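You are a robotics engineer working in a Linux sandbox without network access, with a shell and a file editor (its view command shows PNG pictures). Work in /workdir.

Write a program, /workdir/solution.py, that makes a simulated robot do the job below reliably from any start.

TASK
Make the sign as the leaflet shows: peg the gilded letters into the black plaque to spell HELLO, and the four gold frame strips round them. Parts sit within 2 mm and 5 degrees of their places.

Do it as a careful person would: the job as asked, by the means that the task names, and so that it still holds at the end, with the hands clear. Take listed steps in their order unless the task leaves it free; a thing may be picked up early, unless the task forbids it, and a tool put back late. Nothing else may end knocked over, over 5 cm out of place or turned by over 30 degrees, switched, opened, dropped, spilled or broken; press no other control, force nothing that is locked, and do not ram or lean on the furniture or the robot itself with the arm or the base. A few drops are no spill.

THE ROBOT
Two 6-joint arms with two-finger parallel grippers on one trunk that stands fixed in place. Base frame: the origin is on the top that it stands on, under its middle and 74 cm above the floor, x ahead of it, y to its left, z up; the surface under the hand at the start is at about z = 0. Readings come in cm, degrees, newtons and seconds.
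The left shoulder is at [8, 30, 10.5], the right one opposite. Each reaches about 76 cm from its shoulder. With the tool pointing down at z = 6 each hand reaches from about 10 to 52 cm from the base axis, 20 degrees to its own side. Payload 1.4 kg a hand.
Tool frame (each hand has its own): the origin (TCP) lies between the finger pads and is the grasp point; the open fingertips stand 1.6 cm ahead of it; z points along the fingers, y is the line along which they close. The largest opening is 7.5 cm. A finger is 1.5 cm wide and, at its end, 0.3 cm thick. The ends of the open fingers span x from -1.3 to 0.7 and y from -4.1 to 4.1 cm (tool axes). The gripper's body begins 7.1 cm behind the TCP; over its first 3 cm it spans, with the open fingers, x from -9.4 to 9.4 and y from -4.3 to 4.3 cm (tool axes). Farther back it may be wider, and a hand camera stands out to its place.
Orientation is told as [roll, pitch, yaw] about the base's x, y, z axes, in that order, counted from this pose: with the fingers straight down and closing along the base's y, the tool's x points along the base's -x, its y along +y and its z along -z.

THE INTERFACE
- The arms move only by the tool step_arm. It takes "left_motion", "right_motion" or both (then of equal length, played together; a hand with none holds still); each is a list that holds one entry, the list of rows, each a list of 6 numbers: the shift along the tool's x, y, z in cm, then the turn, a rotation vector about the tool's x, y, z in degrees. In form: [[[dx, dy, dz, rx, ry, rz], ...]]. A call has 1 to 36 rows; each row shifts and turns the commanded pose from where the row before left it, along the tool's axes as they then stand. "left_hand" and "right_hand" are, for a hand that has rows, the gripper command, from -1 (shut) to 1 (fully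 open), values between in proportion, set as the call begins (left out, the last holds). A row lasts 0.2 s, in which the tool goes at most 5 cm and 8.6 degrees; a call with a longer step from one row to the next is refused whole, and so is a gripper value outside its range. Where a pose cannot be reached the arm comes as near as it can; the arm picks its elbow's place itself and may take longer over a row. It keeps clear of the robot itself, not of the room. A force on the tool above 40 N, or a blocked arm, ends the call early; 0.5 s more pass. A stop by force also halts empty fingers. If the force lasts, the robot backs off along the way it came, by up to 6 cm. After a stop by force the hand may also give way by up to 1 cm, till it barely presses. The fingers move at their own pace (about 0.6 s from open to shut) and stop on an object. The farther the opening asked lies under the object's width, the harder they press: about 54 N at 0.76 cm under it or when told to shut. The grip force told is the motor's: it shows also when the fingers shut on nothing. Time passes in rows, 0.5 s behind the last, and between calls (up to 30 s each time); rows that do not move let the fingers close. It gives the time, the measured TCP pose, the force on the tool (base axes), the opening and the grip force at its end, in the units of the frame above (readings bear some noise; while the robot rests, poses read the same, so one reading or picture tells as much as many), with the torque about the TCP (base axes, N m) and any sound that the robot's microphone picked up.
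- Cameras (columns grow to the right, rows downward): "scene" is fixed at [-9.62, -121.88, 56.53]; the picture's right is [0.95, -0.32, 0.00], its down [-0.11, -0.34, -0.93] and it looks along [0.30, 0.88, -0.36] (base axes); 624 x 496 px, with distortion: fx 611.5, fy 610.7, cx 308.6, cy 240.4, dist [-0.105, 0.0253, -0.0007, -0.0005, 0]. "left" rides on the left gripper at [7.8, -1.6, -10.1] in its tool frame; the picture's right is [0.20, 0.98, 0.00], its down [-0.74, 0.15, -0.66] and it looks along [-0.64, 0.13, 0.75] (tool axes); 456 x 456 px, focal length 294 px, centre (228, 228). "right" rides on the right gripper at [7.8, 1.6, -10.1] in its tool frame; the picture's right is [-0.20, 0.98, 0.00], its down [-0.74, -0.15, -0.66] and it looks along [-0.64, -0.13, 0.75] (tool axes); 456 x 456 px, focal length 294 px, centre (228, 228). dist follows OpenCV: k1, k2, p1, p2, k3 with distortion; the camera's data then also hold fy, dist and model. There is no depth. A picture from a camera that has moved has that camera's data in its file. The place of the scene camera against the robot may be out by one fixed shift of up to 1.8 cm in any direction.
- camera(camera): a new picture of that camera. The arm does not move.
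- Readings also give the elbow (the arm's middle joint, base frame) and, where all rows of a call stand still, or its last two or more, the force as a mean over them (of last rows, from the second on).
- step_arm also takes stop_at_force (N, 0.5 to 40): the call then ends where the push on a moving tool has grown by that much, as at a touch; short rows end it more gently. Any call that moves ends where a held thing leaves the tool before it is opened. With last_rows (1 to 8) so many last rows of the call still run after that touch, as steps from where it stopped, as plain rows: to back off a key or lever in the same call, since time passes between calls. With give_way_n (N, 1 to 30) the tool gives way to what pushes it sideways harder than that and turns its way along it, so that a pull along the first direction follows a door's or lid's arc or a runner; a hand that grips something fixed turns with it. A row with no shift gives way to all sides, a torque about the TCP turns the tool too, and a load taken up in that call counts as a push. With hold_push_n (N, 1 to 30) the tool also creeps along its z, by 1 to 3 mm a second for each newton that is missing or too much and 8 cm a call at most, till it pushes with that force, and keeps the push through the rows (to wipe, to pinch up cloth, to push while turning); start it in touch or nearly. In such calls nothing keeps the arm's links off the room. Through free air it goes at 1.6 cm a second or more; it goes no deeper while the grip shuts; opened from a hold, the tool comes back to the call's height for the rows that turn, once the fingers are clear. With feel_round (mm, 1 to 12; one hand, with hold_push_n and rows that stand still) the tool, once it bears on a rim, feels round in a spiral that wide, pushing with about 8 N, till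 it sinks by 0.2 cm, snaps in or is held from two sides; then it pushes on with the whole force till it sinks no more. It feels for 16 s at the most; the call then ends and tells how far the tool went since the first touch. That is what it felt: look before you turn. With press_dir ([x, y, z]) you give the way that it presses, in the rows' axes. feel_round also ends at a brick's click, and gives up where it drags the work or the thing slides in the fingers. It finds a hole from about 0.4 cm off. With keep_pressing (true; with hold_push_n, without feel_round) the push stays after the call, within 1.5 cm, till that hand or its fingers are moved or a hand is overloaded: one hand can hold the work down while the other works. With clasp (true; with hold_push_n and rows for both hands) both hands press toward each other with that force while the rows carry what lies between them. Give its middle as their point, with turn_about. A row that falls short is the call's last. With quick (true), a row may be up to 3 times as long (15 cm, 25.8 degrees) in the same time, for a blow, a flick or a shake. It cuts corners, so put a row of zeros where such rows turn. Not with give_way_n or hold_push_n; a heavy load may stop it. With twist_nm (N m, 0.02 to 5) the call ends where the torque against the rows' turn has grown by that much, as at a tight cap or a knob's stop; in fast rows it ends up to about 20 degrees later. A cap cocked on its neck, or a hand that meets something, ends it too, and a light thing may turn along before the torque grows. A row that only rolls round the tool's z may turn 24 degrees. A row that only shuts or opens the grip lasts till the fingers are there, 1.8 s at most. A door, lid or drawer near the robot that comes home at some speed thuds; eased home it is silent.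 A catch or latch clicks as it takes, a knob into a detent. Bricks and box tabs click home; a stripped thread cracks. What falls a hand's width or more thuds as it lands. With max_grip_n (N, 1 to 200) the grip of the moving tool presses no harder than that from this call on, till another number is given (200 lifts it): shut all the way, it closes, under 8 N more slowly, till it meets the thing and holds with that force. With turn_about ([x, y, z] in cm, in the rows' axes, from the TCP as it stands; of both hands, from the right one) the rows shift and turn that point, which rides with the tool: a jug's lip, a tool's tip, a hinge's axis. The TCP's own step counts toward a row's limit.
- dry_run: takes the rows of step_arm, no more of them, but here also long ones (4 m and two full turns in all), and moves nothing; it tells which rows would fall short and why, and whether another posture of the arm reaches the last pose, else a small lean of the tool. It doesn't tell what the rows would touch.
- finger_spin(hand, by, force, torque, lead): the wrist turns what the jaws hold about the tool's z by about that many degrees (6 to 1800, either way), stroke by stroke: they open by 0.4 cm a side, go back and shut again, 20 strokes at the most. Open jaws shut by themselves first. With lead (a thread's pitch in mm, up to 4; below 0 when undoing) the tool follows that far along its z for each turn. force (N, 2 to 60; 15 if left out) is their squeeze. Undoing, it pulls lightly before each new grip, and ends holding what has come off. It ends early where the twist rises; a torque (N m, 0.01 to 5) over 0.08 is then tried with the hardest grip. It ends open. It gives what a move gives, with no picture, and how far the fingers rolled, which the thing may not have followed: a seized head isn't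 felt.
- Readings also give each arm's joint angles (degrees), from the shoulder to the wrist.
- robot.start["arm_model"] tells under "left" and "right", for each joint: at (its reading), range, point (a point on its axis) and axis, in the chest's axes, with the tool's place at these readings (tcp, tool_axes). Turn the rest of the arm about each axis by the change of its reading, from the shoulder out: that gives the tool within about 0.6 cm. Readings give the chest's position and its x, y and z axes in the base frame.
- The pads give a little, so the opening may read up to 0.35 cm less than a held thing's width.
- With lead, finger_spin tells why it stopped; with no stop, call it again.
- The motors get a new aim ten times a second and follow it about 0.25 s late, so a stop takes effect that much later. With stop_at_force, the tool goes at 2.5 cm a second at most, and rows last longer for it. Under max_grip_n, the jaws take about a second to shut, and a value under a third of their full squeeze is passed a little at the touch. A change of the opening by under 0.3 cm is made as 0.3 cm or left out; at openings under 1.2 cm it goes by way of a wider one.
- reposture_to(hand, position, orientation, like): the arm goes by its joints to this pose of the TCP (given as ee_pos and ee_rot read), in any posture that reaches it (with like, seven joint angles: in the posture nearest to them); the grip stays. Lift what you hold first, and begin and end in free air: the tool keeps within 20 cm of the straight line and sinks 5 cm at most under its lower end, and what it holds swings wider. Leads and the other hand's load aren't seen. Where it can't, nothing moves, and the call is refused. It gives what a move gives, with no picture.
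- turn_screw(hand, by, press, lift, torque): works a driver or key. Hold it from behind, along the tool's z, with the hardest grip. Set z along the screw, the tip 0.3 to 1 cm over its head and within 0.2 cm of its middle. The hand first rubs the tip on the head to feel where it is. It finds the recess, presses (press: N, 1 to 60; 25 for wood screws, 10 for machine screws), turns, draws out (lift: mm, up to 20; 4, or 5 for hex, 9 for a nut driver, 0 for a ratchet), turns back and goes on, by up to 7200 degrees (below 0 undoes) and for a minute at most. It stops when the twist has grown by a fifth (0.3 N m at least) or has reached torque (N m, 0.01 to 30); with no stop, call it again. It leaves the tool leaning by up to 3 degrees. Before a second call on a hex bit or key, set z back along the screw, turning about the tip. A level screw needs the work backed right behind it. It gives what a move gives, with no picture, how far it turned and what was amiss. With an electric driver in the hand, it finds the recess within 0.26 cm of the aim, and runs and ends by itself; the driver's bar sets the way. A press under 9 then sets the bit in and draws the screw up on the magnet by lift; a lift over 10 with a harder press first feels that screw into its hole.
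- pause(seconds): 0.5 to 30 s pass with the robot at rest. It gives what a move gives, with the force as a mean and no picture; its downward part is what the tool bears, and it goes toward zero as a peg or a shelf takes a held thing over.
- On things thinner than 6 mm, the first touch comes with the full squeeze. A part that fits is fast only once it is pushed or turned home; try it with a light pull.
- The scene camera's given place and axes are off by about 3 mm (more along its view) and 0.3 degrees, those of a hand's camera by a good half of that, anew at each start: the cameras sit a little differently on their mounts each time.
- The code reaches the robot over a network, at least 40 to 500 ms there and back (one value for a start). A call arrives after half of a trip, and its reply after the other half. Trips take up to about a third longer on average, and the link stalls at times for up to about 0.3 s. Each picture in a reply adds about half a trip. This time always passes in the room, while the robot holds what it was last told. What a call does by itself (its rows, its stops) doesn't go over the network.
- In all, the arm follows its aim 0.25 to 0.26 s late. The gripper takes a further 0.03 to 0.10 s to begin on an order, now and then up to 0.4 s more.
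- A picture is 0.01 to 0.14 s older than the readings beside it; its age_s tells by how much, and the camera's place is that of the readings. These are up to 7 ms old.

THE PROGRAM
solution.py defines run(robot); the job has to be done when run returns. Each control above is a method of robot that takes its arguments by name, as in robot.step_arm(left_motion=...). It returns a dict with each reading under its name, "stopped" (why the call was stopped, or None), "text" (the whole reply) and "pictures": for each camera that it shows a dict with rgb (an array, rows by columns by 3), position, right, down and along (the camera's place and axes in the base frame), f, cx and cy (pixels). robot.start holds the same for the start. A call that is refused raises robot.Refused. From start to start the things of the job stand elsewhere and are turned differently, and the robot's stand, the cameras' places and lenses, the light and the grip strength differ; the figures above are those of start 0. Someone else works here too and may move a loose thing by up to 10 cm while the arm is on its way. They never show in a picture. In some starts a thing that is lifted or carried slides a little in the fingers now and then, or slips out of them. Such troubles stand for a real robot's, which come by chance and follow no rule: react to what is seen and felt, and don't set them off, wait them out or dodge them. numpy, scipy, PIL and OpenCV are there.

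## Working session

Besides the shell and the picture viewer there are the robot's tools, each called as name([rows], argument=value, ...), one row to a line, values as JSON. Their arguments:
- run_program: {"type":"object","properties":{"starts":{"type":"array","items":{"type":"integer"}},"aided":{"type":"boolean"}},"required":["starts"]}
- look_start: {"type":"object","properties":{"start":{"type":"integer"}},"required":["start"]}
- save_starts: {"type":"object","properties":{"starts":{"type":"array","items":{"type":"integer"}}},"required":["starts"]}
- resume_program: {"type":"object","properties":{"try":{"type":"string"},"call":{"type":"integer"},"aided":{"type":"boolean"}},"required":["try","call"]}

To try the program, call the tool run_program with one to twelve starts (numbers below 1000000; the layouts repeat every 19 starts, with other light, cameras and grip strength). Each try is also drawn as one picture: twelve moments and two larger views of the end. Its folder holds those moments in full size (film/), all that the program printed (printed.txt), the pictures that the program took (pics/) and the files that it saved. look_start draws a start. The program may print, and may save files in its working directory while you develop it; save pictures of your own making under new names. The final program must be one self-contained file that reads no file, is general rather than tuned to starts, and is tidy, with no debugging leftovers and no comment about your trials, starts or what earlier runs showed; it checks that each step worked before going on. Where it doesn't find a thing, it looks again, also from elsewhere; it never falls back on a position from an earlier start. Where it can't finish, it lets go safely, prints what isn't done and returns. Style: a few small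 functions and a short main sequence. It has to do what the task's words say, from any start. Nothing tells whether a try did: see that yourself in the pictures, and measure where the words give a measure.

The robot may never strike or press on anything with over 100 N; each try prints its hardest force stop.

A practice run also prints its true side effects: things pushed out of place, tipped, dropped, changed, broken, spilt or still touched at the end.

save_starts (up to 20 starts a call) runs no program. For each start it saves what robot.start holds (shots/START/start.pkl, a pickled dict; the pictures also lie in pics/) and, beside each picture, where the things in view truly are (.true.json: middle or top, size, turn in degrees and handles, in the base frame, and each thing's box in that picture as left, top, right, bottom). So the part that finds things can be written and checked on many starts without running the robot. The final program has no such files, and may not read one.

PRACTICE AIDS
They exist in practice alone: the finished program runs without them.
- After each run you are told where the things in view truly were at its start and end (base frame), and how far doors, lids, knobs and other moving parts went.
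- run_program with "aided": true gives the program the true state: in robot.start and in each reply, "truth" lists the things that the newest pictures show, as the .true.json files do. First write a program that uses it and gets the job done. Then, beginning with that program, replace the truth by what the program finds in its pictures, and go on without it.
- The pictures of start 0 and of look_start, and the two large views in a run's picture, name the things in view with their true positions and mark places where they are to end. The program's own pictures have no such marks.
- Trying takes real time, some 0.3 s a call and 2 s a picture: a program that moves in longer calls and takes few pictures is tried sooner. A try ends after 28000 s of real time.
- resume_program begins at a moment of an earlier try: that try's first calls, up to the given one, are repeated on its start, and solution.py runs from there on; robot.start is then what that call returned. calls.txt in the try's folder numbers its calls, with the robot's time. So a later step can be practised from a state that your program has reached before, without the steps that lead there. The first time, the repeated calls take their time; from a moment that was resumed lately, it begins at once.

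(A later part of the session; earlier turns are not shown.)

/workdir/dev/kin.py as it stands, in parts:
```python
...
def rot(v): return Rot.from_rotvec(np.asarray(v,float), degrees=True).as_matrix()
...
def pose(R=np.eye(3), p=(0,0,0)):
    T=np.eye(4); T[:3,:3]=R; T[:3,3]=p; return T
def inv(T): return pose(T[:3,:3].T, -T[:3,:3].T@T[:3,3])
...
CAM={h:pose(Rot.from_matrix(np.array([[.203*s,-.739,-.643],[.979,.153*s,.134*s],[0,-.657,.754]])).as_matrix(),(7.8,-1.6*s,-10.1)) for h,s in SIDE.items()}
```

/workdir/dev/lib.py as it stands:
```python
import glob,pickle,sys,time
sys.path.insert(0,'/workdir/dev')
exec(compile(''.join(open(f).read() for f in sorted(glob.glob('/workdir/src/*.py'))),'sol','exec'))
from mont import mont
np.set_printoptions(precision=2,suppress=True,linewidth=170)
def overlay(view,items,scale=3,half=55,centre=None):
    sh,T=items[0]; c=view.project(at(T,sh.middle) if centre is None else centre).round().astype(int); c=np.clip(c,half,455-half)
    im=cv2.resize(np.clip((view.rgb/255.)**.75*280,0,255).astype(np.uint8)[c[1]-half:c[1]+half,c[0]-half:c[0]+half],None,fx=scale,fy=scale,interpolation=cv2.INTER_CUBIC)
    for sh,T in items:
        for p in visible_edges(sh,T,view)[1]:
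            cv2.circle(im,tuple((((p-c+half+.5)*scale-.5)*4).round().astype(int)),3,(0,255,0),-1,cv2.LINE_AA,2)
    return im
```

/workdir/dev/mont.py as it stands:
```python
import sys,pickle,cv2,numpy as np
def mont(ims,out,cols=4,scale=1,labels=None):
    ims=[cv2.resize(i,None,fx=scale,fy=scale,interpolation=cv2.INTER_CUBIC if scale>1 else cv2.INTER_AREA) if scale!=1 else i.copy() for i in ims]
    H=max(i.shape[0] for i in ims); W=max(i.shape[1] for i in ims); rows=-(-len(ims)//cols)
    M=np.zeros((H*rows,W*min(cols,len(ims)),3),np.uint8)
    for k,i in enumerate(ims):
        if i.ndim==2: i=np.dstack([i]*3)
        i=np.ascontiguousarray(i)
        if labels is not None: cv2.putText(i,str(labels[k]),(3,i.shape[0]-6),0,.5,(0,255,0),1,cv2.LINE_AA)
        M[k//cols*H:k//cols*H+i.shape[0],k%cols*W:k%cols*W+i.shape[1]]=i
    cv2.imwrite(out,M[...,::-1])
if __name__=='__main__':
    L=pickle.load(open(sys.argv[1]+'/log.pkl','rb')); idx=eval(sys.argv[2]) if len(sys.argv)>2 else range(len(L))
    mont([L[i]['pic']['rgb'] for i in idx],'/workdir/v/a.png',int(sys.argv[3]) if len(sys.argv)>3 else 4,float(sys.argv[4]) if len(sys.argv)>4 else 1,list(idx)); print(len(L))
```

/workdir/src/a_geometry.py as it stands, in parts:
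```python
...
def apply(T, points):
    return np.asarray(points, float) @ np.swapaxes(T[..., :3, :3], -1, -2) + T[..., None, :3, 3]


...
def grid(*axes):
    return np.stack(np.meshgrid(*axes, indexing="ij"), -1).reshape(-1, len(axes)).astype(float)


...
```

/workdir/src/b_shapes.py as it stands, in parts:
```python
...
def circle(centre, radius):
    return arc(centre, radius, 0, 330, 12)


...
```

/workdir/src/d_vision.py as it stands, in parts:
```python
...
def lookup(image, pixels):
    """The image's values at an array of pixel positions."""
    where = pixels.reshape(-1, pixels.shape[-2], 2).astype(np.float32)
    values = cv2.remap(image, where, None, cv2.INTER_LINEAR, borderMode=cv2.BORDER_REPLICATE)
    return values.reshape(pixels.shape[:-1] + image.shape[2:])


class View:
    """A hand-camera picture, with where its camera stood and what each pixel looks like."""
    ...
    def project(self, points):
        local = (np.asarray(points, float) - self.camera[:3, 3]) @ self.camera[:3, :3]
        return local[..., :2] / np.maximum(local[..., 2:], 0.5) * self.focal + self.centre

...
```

View /workdir/v/a.png

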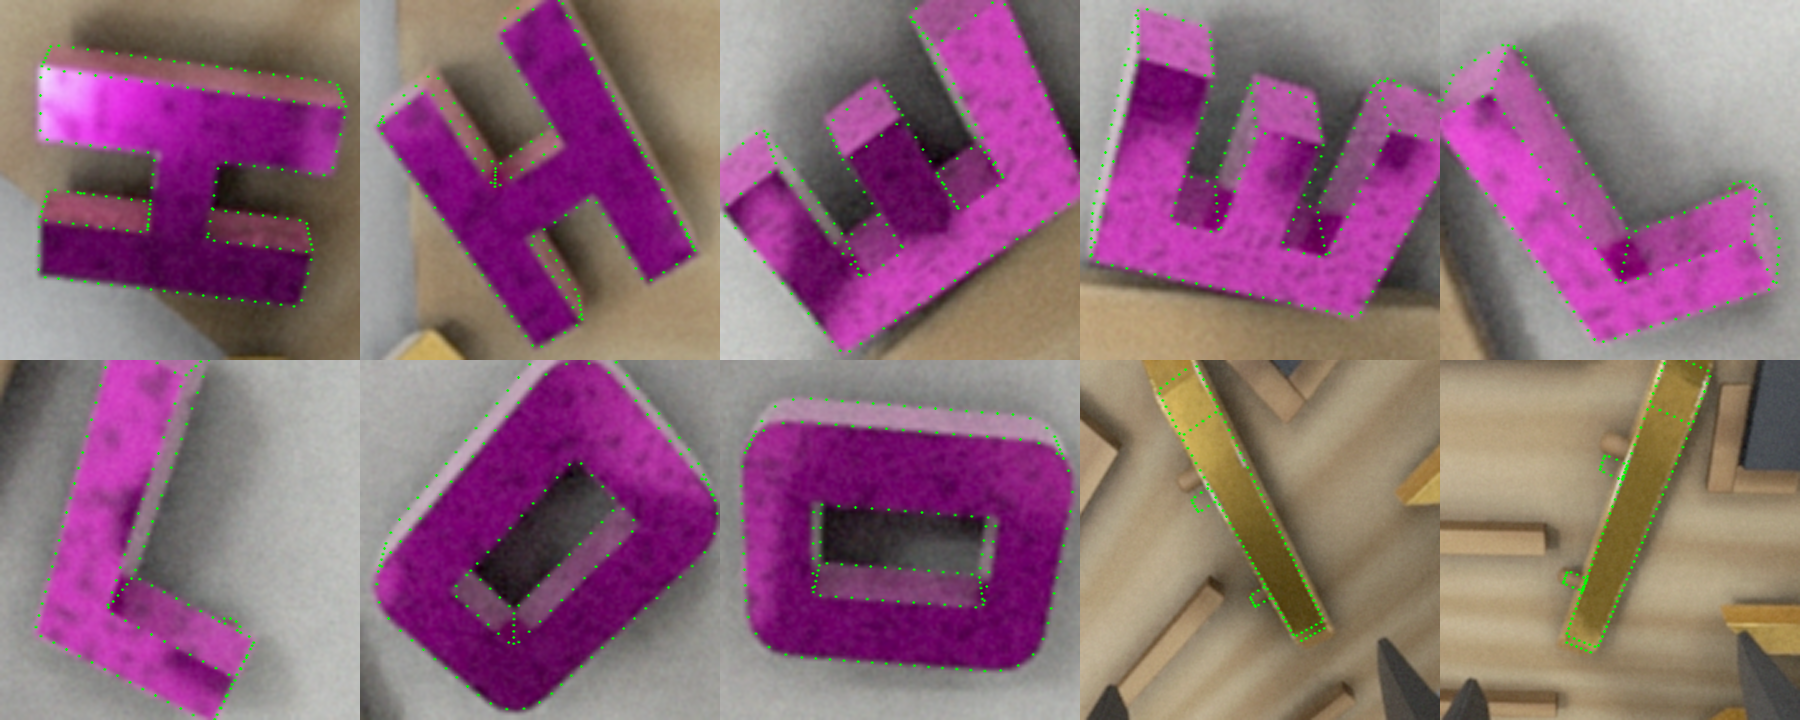

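```bash
cd /workdir
cat > dev/t12.py <<'E'
exec(open('/workdir/dev/lib.py').read())
L=pickle.load(open('runs/006_start3/log.pkl','rb'))
def crop(im,x,y,w=170,h=100): return cv2.resize(np.clip((im/255.)**.8*290,0,255).astype(np.uint8)[y:y+h,x:x+w],None,fx=4,fy=4,interpolation=cv2.INTER_CUBIC)
d=pickle.load(open('shots/14/start.pkl','rb'))
mont([crop(L[11]['pic']['rgb'],135,55,210),crop(L[7]['pic']['rgb'],120,55,220),crop(L[4]['pic']['rgb'],125,60,210,105),crop(d['pictures']['right']['rgb'],170,5,220)],'v/a.png',2)
E
python3 dev/t12.py
```

```text
(no output)
```

View /workdir/v/a.png

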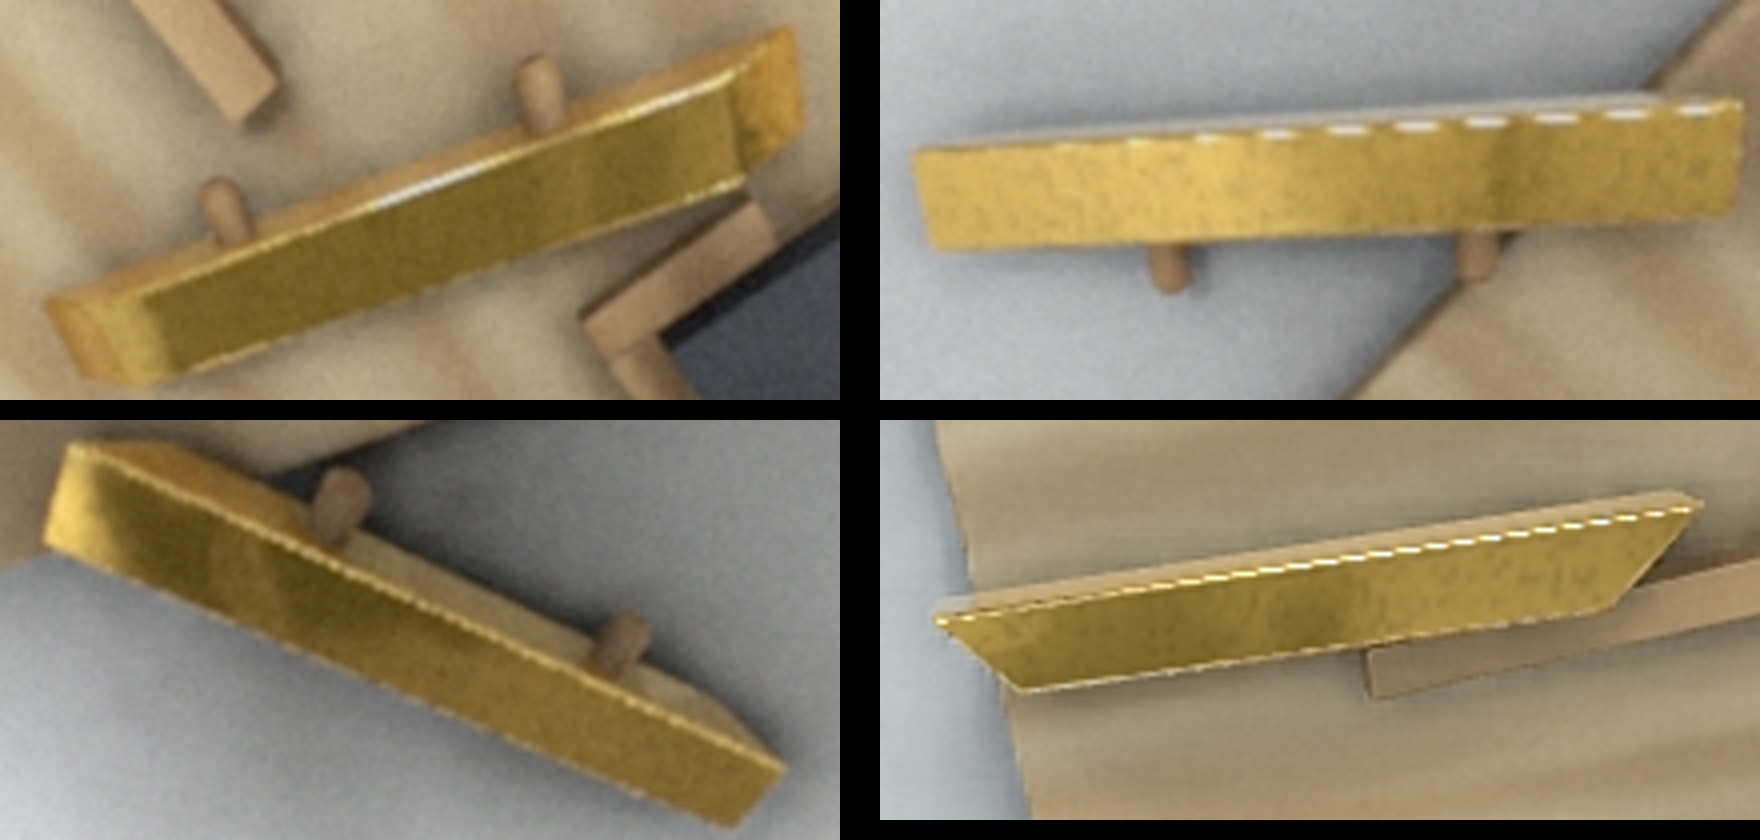

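```bash
cd /workdir; cat > dev/t13.py <<'E'
exec(open('/workdir/dev/lib.py').read())
import kin
ims=[]
for s in (12,):
    L=[l for l in pickle.load(open(f'runs/007_start{s}/log.pkl','rb'))]; P=pose(rot(-90*Z),L[0]['P']); D=pickle.load(open(f'v/cal{s}.pkl','rb'))
    pics={(l['cam'],l['r']['t']):l['pic'] for l in L}
    G=grid(np.arange(24,-10,-.05),np.arange(-40,40,.05))[:,::-1]; W=apply(P,np.c_[G,np.full(len(G),-.3)]).reshape(680,1600,3)
    acc=np.zeros((680,1600,3)); best=np.zeros((680,1600))
    for l,C,_,_ in D:
        v=View(pics[l['cam'],l['r']['t']],C,C@inv(kin.CAM[l['cam']]),7.5,np.zeros(2)); p=v.project(W); d=W-C[:3,3]
        w=lookup(v.free,p)*(-d[...,2]/norm(d,axis=2))**30+1e-30; acc+=lookup(v.image,p)*w[...,None]; best+=w
    im=np.clip(acc/best[...,None],0,255).astype(np.uint8)
    for u in range(-40,40,2):
        for vv in range(-10,25,2): cv2.circle(im,(int((u+40)*20),int((24-vv)*20)),2 if u%10==0 and vv%10==0 else 1,(255,0,0) if u%10==0 or vv%10==0 else (0,0,255),-1)
    ims.append(im)
mont(ims,'v/a.png',1)
# leaflet in the scene picture of start 3
d=pickle.load(open('shots/3/start.pkl','rb'))['pictures']['scene']
def ray(p):
    K=np.array([[d['f'],0,d['cx']],[0,d['fy'],d['cy']],[0,0,1]]); x=cv2.undistortPoints(np.array([[p]],float),K,d['dist'])[0,0]; return d['right']*x[0]+d['down']*x[1]+d['along']
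for p,z in (((331,145),0),((383,45),26.5),((531,167),26.5),((270,114),1.1),((491,300),1.1)):
    r=ray(p); print(d['position']+r*(z-d['position'][2])/r[2])
E
python3 dev/t13.py
```

```text
[53.45 14.04  0.  ]
[68.3  13.24 26.5 ]
[ 66.24 -29.04  26.5 ]
[48.74 31.39  1.1 ]
[ 48.79 -40.93   1.1 ]
```

View /workdir/v/a.png

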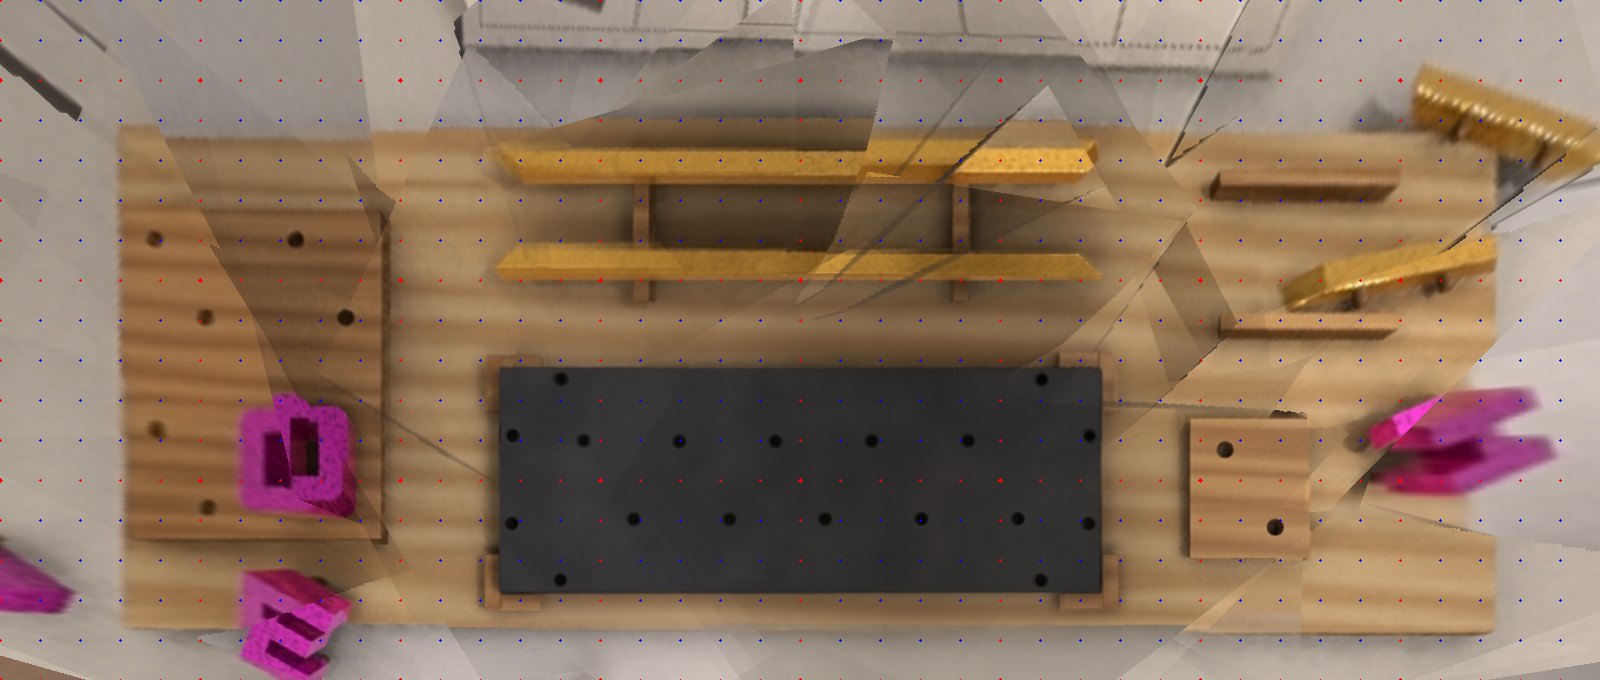

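```bash
cd /workdir && ls -la . src dev runs v && cat src/a_geometry.py src/b_shapes.py
```

```text
.:
total 48
drwxr-xr-x  9 agent agent 4096 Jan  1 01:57 .
drwxr-xr-x 22 root  root  4096 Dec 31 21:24 ..
drwxr-xr-x  2 agent agent 4096 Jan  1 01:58 dev
drwxr-xr-x  2 agent agent 4096 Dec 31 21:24 pics
drwxr-xr-x  9 agent agent 4096 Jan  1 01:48 runs
drwxr-xr-x 24 agent agent 4096 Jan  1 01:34 shots
-rw-r--r--  1 agent agent 7040 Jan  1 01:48 solution.py
drwxr-xr-x  2 agent agent 4096 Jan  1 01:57 src
drwxr-xr-x  3 agent agent 4096 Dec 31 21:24 start0
drwxr-xr-x  2 agent agent 4096 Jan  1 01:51 v

dev:
total 88
drwxr-xr-x 2 agent agent 4096 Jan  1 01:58 .
drwxr-xr-x 9 agent agent 4096 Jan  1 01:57 ..
-rw-r--r-- 1 agent agent  774 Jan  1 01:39 e1.py
-rw-r--r-- 1 agent agent 1131 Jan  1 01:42 e2.py
-rw-r--r-- 1 agent agent 1391 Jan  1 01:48 e3.py
-rw-r--r-- 1 agent agent 2097 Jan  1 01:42 ex.py
-rw-r--r-- 1 agent agent 3552 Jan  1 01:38 kin.py
-rw-r--r-- 1 agent agent  792 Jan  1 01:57 lib.py
-rw-r--r-- 1 agent agent 1010 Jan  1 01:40 mont.py
-rw-r--r-- 1 agent agent 1069 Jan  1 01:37 t1.py
-rw-r--r-- 1 agent agent 2334 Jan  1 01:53 t10.py
-rw-r--r-- 1 agent agent 1328 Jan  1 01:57 t11.py
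-rw-r--r-- 1 agent agent  476 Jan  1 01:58 t12.py
-rw-r--r-- 1 agent agent 1455 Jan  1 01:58 t13.py
-rw-r--r-- 1 agent agent  502 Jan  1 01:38 t2.py
-rw-r--r-- 1 agent agent 1072 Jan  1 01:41 t3.py
-rw-r--r-- 1 agent agent 2878 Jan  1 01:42 t4.py
-rw-r--r-- 1 agent agent 1659 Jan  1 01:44 t5.py
-rw-r--r-- 1 agent agent  669 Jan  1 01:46 t6.py
-rw-r--r-- 1 agent agent  699 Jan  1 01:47 t7.py
-rw-r--r-- 1 agent agent 1947 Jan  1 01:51 t8.py
-rw-r--r-- 1 agent agent 1737 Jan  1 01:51 t9.py

runs:
total 36
drwxr-xr-x 9 agent agent 4096 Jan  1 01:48 .
drwxr-xr-x 9 agent agent 4096 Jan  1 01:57 ..
drwxr-xr-x 3 agent agent 4096 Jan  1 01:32 002_start3
drwxr-xr-x 4 agent agent 4096 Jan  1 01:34 003_start3
drwxr-xr-x 4 agent agent 4096 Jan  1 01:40 005_start3
drwxr-xr-x 4 agent agent 4096 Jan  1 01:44 006_start3
drwxr-xr-x 4 agent agent 4096 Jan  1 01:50 007_start12
drwxr-xr-x 4 agent agent 4096 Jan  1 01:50 007_start16
drwxr-xr-x 4 agent agent 4096 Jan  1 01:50 007_start9

src:
total 40
drwxr-xr-x 2 agent agent 4096 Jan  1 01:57 .
drwxr-xr-x 9 agent agent 4096 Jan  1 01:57 ..
-rw-r--r-- 1 agent agent 3140 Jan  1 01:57 a_geometry.py
-rw-r--r-- 1 agent agent 7010 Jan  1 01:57 b_shapes.py
-rw-r--r-- 1 agent agent 4734 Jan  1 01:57 c_arm.py
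-rw-r--r-- 1 agent agent 8725 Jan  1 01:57 d_vision.py

v:
total 33592
drwxr-xr-x 2 agent agent     4096 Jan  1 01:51 .
drwxr-xr-x 9 agent agent     4096 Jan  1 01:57 ..
-rw-r--r-- 1 agent agent  1014164 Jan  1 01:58 a.png
-rw-r--r-- 1 agent agent  1708318 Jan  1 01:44 b.png
-rw-r--r-- 1 agent agent   215224 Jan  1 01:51 cal12.pkl
-rw-r--r-- 1 agent agent   256509 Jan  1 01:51 cal16.pkl
-rw-r--r-- 1 agent agent 13133594 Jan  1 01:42 cal3.pkl
-rw-r--r-- 1 agent agent   258518 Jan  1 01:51 cal9.pkl
-rw-r--r-- 1 agent agent      389 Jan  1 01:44 calx3.pkl
-rw-r--r-- 1 agent agent  3679133 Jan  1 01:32 g0.png
-rw-r--r-- 1 agent agent  3754565 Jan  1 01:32 g12.png
-rw-r--r-- 1 agent agent  2938240 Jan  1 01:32 g16.png
-rw-r--r-- 1 agent agent  3712089 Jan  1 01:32 g4.png
-rw-r--r-- 1 agent agent  3689206 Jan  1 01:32 g8.png
"""Peg the letters of HELLO and the four frame strips into the black plaque.

Both arms are first calibrated on the plaque's holes. Each loose part is then measured by fitting its
model to hand-camera pictures, picked up, passed from hand to hand where it lies the wrong way up or
out of reach of its place, pegged in and checked. Lengths are in cm and angles in degrees.
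"""
import itertools

import cv2
import numpy as np
from scipy.optimize import least_squares
from scipy.spatial.transform import Rotation

# ---------------------------------------------------------------------------------------- geometry

X, Y, Z = np.eye(3)
norm = np.linalg.norm


class Setback(Exception):
    """A step did not work, so the part has to be looked at afresh."""


def rot(vector):
    vector = np.array(vector, float)
    return Rotation.from_rotvec(vector.reshape(-1, 3), degrees=True).as_matrix().reshape(vector.shape + (3,))


def rotvec(T):
    R = np.asarray(T)[..., :3, :3]
    return Rotation.from_matrix(R.reshape(-1, 3, 3)).as_rotvec(degrees=True).reshape(R.shape[:-1])


def pose(R=np.eye(3), p=(0, 0, 0)):
    T = np.zeros(np.broadcast_shapes(np.shape(R)[:-2], np.shape(p)[:-1]) + (4, 4))
    T[..., :3, :3], T[..., :3, 3], T[..., 3, 3] = R, p, 1
    return T


def shift(p):
    return pose(p=p)


def twist(x):
    """The pose made of a shift x[:3] and a rotation vector x[3:]."""
    x = np.asarray(x, float)
    return pose(rot(x[..., 3:]), x[..., :3])


def untwist(T):
    return np.concatenate([T[..., :3, 3], rotvec(T)], -1)


def inv(T):
    R = np.swapaxes(T[..., :3, :3], -1, -2)
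    return pose(R, -(R @ T[..., :3, 3:])[..., 0])


def apply(T, points):
    return np.asarray(points, float) @ np.swapaxes(T[..., :3, :3], -1, -2) + T[..., None, :3, 3]


def at(T, point):
    return T[..., :3, :3] @ np.asarray(point, float) + T[..., :3, 3]


def unit(v):
    return v / np.maximum(norm(v, axis=-1, keepdims=True), 1e-9)


def angle(a, b):
    return np.degrees(np.arccos(np.clip((unit(a) * unit(b)).sum(-1), -1, 1)))


def grid(*axes):
    return np.stack(np.meshgrid(*axes, indexing="ij"), -1).reshape(-1, len(axes)).astype(float)


def span(low, high, step):
    return np.linspace(low, high, int(np.ceil((high - low) / step - 1e-6)) + 1)


def box_distance(points, low, high):
    outside = np.maximum(np.asarray(low, points.dtype) - points, points - np.asarray(high, points.dtype))
    x, y, z = np.moveaxis(np.maximum(outside, 0), -1, 0)
    deepest = np.maximum(np.maximum(outside[..., 0], outside[..., 1]), outside[..., 2])
    return np.sqrt(x * x + y * y + z * z) + np.minimum(deepest, 0)


def box_points(low, high, step):
    points = grid(*[span(a, b, step) for a, b in zip(low, high)])
    return points[box_distance(points, low, high) > -1e-6]


def orientations(step):
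    """Rotations spread evenly, about `step` degrees apart."""
    count = int(41253 / step ** 2)
    k = np.arange(count) + 0.5
    turns = [(a, b, c) for a, b in zip(137.508 * k, np.degrees(np.arccos(1 - 2 * k / count)))
             for c in np.arange(0, 360, step)]
    return Rotation.from_euler("ZYZ", turns, degrees=True).as_matrix()


# ------------------------------------------------------------------------------------------- parts
# A part's frame lies in its underside, x along the word and z up; the plaque's lies in its top.

THICK, PEG_LENGTH, PEG_RADIUS, HOLE_RADIUS = 1.4, 0.8, 0.25, 0.3
LETTER_PEGS = [(-1.25, 1.95), (1.25, -1.95)]
HALF_TURN = pose(rot(180 * Z))


def rectangle(x0, y0, x1, y1):
    return [(x0, y0), (x1, y0), (x1, y1), (x0, y1)]


def arc(centre, radius, start, stop, count):
    turns = np.radians(np.linspace(start, stop, count))
    return [(centre[0] + radius * np.cos(t), centre[1] + radius * np.sin(t)) for t in turns]


def circle(centre, radius):
    return arc(centre, radius, 0, 330, 12)


def prism_edges(loop, low, high, step):
    """Samples along the edges of an extruded outline: point, tangent, left and right face normal."""
    loop = np.c_[loop, np.zeros(len(loop))]
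    sides = np.roll(loop, -1, 0) - loop
    normals = np.cross(unit(sides), Z)
    rows = []
    for corner, side, normal, before in zip(loop, sides, normals, np.roll(normals, 1, 0)):
        rise = (high - low) * Z
        for start, along, left, right in ((corner + high * Z, side, Z, normal), (corner + low * Z, side, normal, -Z),
                                          (corner + low * Z, rise, before, normal)):
            count = max(1, round(norm(along) / step))
            rows += [(start + along * (k + 0.5) / count, unit(along), left, right) for k in range(count)]
    return np.array(rows)


class Prism:
    """A convex outline extruded along z."""

    def __init__(self, outline, low, high):
        flat = np.c_[outline, np.zeros(len(outline))]
        normals = np.cross(unit(np.roll(flat, -1, 0) - flat), Z)
        self.corners = np.vstack([flat + low * Z, flat + high * Z])
        self.normals = np.vstack([normals, Z, -Z])
        self.offsets = np.r_[(normals * flat).sum(1), high, -low]

    def distance(self, points):
        return (points @ self.normals.T - self.offsets).max(-1)

    def hides(self, points, eye):
        """Whether the prism stands between each point and the eye."""
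        gap = self.offsets - 0.01 - points @ self.normals.T
        rate = (eye - points) @ self.normals.T
        reach = gap / np.where(np.abs(rate) < 1e-9, 1e-9, rate)
        return np.where(rate < 0, reach, 0).max(1) < np.where(rate < 0, 1, reach).min(1)


class Shape:
    """A flat part: its outlines, the same cut into convex pieces, its pegs and where to pinch it.

    A pinch is (x, y, closing axis, width); the first `firm` of them are good for pegging the part in.
    """

    def __init__(self, colour, loops, pieces, pegs, pinches=(), firm=0, symmetric=False, heights=(0, THICK)):
        self.colour, self.pinches, self.firm = colour, pinches, firm
        self.twins = [pose(), HALF_TURN] if symmetric else [pose()]
        self.pegs = np.array([(x, y, -PEG_LENGTH) for x, y in pegs])
        self.body = [Prism(piece, *heights) for piece in pieces]
        self.dowels = [Prism(circle(peg, PEG_RADIUS), -PEG_LENGTH, 0) for peg in pegs]
        self.corners = np.vstack([prism.corners for prism in self.body + self.dowels])
        self.length = np.ptp(self.corners, axis=0).max()
        self.middle = np.mean(heights) * Z
        self.edges = np.vstack([prism_edges(loop, *heights, 0.25 if self.length < 20 else 0.4) for loop in loops]
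                               + [prism_edges(circle(peg, PEG_RADIUS), -PEG_LENGTH, 0, 0.25) for peg in pegs])
        cells = grid(*[span(a + 0.1, b - 0.1, 0.3) for a, b in zip(self.corners.min(0), self.corners.max(0))])
        self.filling = cells[np.min([prism.distance(cells) for prism in self.body], 0) < 0]
        self.skin = np.vstack([self.edges[::2, 0], self.corners[::2]])


def letter_h():
    half = [(-1.8, -2.5), (-0.7, -2.5), (-0.7, -0.55), (0.7, -0.55), (0.7, -2.5), (1.8, -2.5)]
    pieces = [rectangle(-1.8, -2.5, -0.7, 2.5), rectangle(0.7, -2.5, 1.8, 2.5), rectangle(-1, -0.55, 1, 0.55)]
    pinches = [(0, 0, X, 3.6), (-1.25, 0, Y, 5), (1.25, 0, Y, 5), (0, 1.7, X, 3.6), (0, -1.7, X, 3.6),
               (1.25, 1.7, Z, THICK), (-1.25, -1.7, Z, THICK), (1.25, 0, Z, THICK), (-1.25, 0, Z, THICK)]
    return Shape("magenta", [half + [(-x, -y) for x, y in half]], pieces, LETTER_PEGS, pinches, 3, True)


def letter_e():
    half = [(-1.8, -2.5), (1.8, -2.5), (1.8, -1.4), (-0.7, -1.4), (-0.7, -0.55), (1.2, -0.55)]
    pieces = [rectangle(-1.8, -2.5, -0.7, 2.5), rectangle(-1.8, -2.5, 1.8, -1.4), rectangle(-1.8, 1.4, 1.8, 2.5),
              rectangle(-1.8, -0.55, 1.2, 0.55)]
    pinches = [(0, 0, Y, 5), (-1.1, 0, Y, 5), (1.1, 0, Y, 5), (0, 1.95, X, 3.6), (0, -1.95, X, 3.6),
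               (1.1, 1.95, Z, THICK), (-1.25, -1.8, Z, THICK), (-1.25, 0, Z, THICK)]
    return Shape("magenta", [half + [(x, -y) for x, y in half[::-1]]], pieces, LETTER_PEGS, pinches, 3)


def letter_l():
    loop = [(-1.8, -2.5), (1.8, -2.5), (1.8, -1.4), (-0.7, -1.4), (-0.7, 2.5), (-1.8, 2.5)]
    pieces = [rectangle(-1.8, -2.5, -0.7, 2.5), rectangle(-1.8, -2.5, 1.8, -1.4)]
    pinches = [(-1.25, 0.5, X, 1.1), (-1.25, 0, Y, 5), (-1.25, 1.7, X, 1.1), (1.1, -1.95, Y, 1.1),
               (0, -1.95, X, 3.6), (-1.25, -1.8, Z, THICK), (-1.25, 0, Z, THICK)]
    return Shape("magenta", [loop], pieces, LETTER_PEGS, pinches, 2)


def letter_o():
    half = arc((1, 1.7), 0.8, 0, 90, 5) + arc((-1, 1.7), 0.8, 90, 180, 5)
    cap = half + [(-1.8, 1.4), (1.8, 1.4)]
    pieces = [cap, [(-x, -y) for x, y in cap], rectangle(-1.8, -1.7, -0.7, 1.7), rectangle(0.7, -1.7, 1.8, 1.7)]
    loops = [half + [(-x, -y) for x, y in half], rectangle(-0.7, -1.4, 0.7, 1.4)[::-1]]
    pinches = [(0, 0, Y, 5), (0, 0, X, 3.6), (0, 1.2, X, 3.6), (0, -1.2, X, 3.6),
               (0.4, 1.95, Z, THICK), (-0.4, -1.95, Z, THICK), (1.25, 0, Z, THICK), (-1.25, 0, Z, THICK)]
    return Shape("magenta", loops, pieces, LETTER_PEGS, pinches, 2, True)


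def strip(half, peg, firm, other):
    """A mitred strip with its long side toward +y; it is pinched at the `firm` and `other` places."""
    loop = [(1.2 - half, -0.6), (half - 1.2, -0.6), (half, 0.6), (-half, 0.6)]
    pinches = [(x, 0, Y, 1.2) for x in firm + other]
    pinches += [(x, 0, Z, THICK) for x in firm + other if abs(abs(x) - peg) > 1.3]
    return Shape("gold", [loop], [loop], [(-peg, 0), (peg, 0)], pinches, len(firm))


SHAPES = {"H": letter_h(), "E": letter_e(), "L": letter_l(), "O": letter_o(),
          "long strip": strip(14.95, 12, [0], [-3.5, 3.5, -7, 7]),
          "short strip": strip(5.55, 2.2, [0], [-2, 2, -3.7, 3.7])}
SEATS = [(name, shift((4.8 * (k - 2), 0, 0))) for k, name in enumerate("HELLO")]
SEATS += [(name, pose(rot(turn * Z)) @ shift(out * Y))
          for name, out, turns in (("long strip", 5, (0, 180)), ("short strip", 14.4, (90, 270))) for turn in turns]
HOLES = np.vstack([apply(seat, SHAPES[name].pegs) * (1, 1, 0) for name, seat in SEATS])
PLAQUE = Shape("black", [rectangle(-15, -5.6, 15, 5.6)], [rectangle(-15, -5.6, 15, 5.6)], [], heights=(-1.3, 0))
PLAQUE_TOP = 2.4
```

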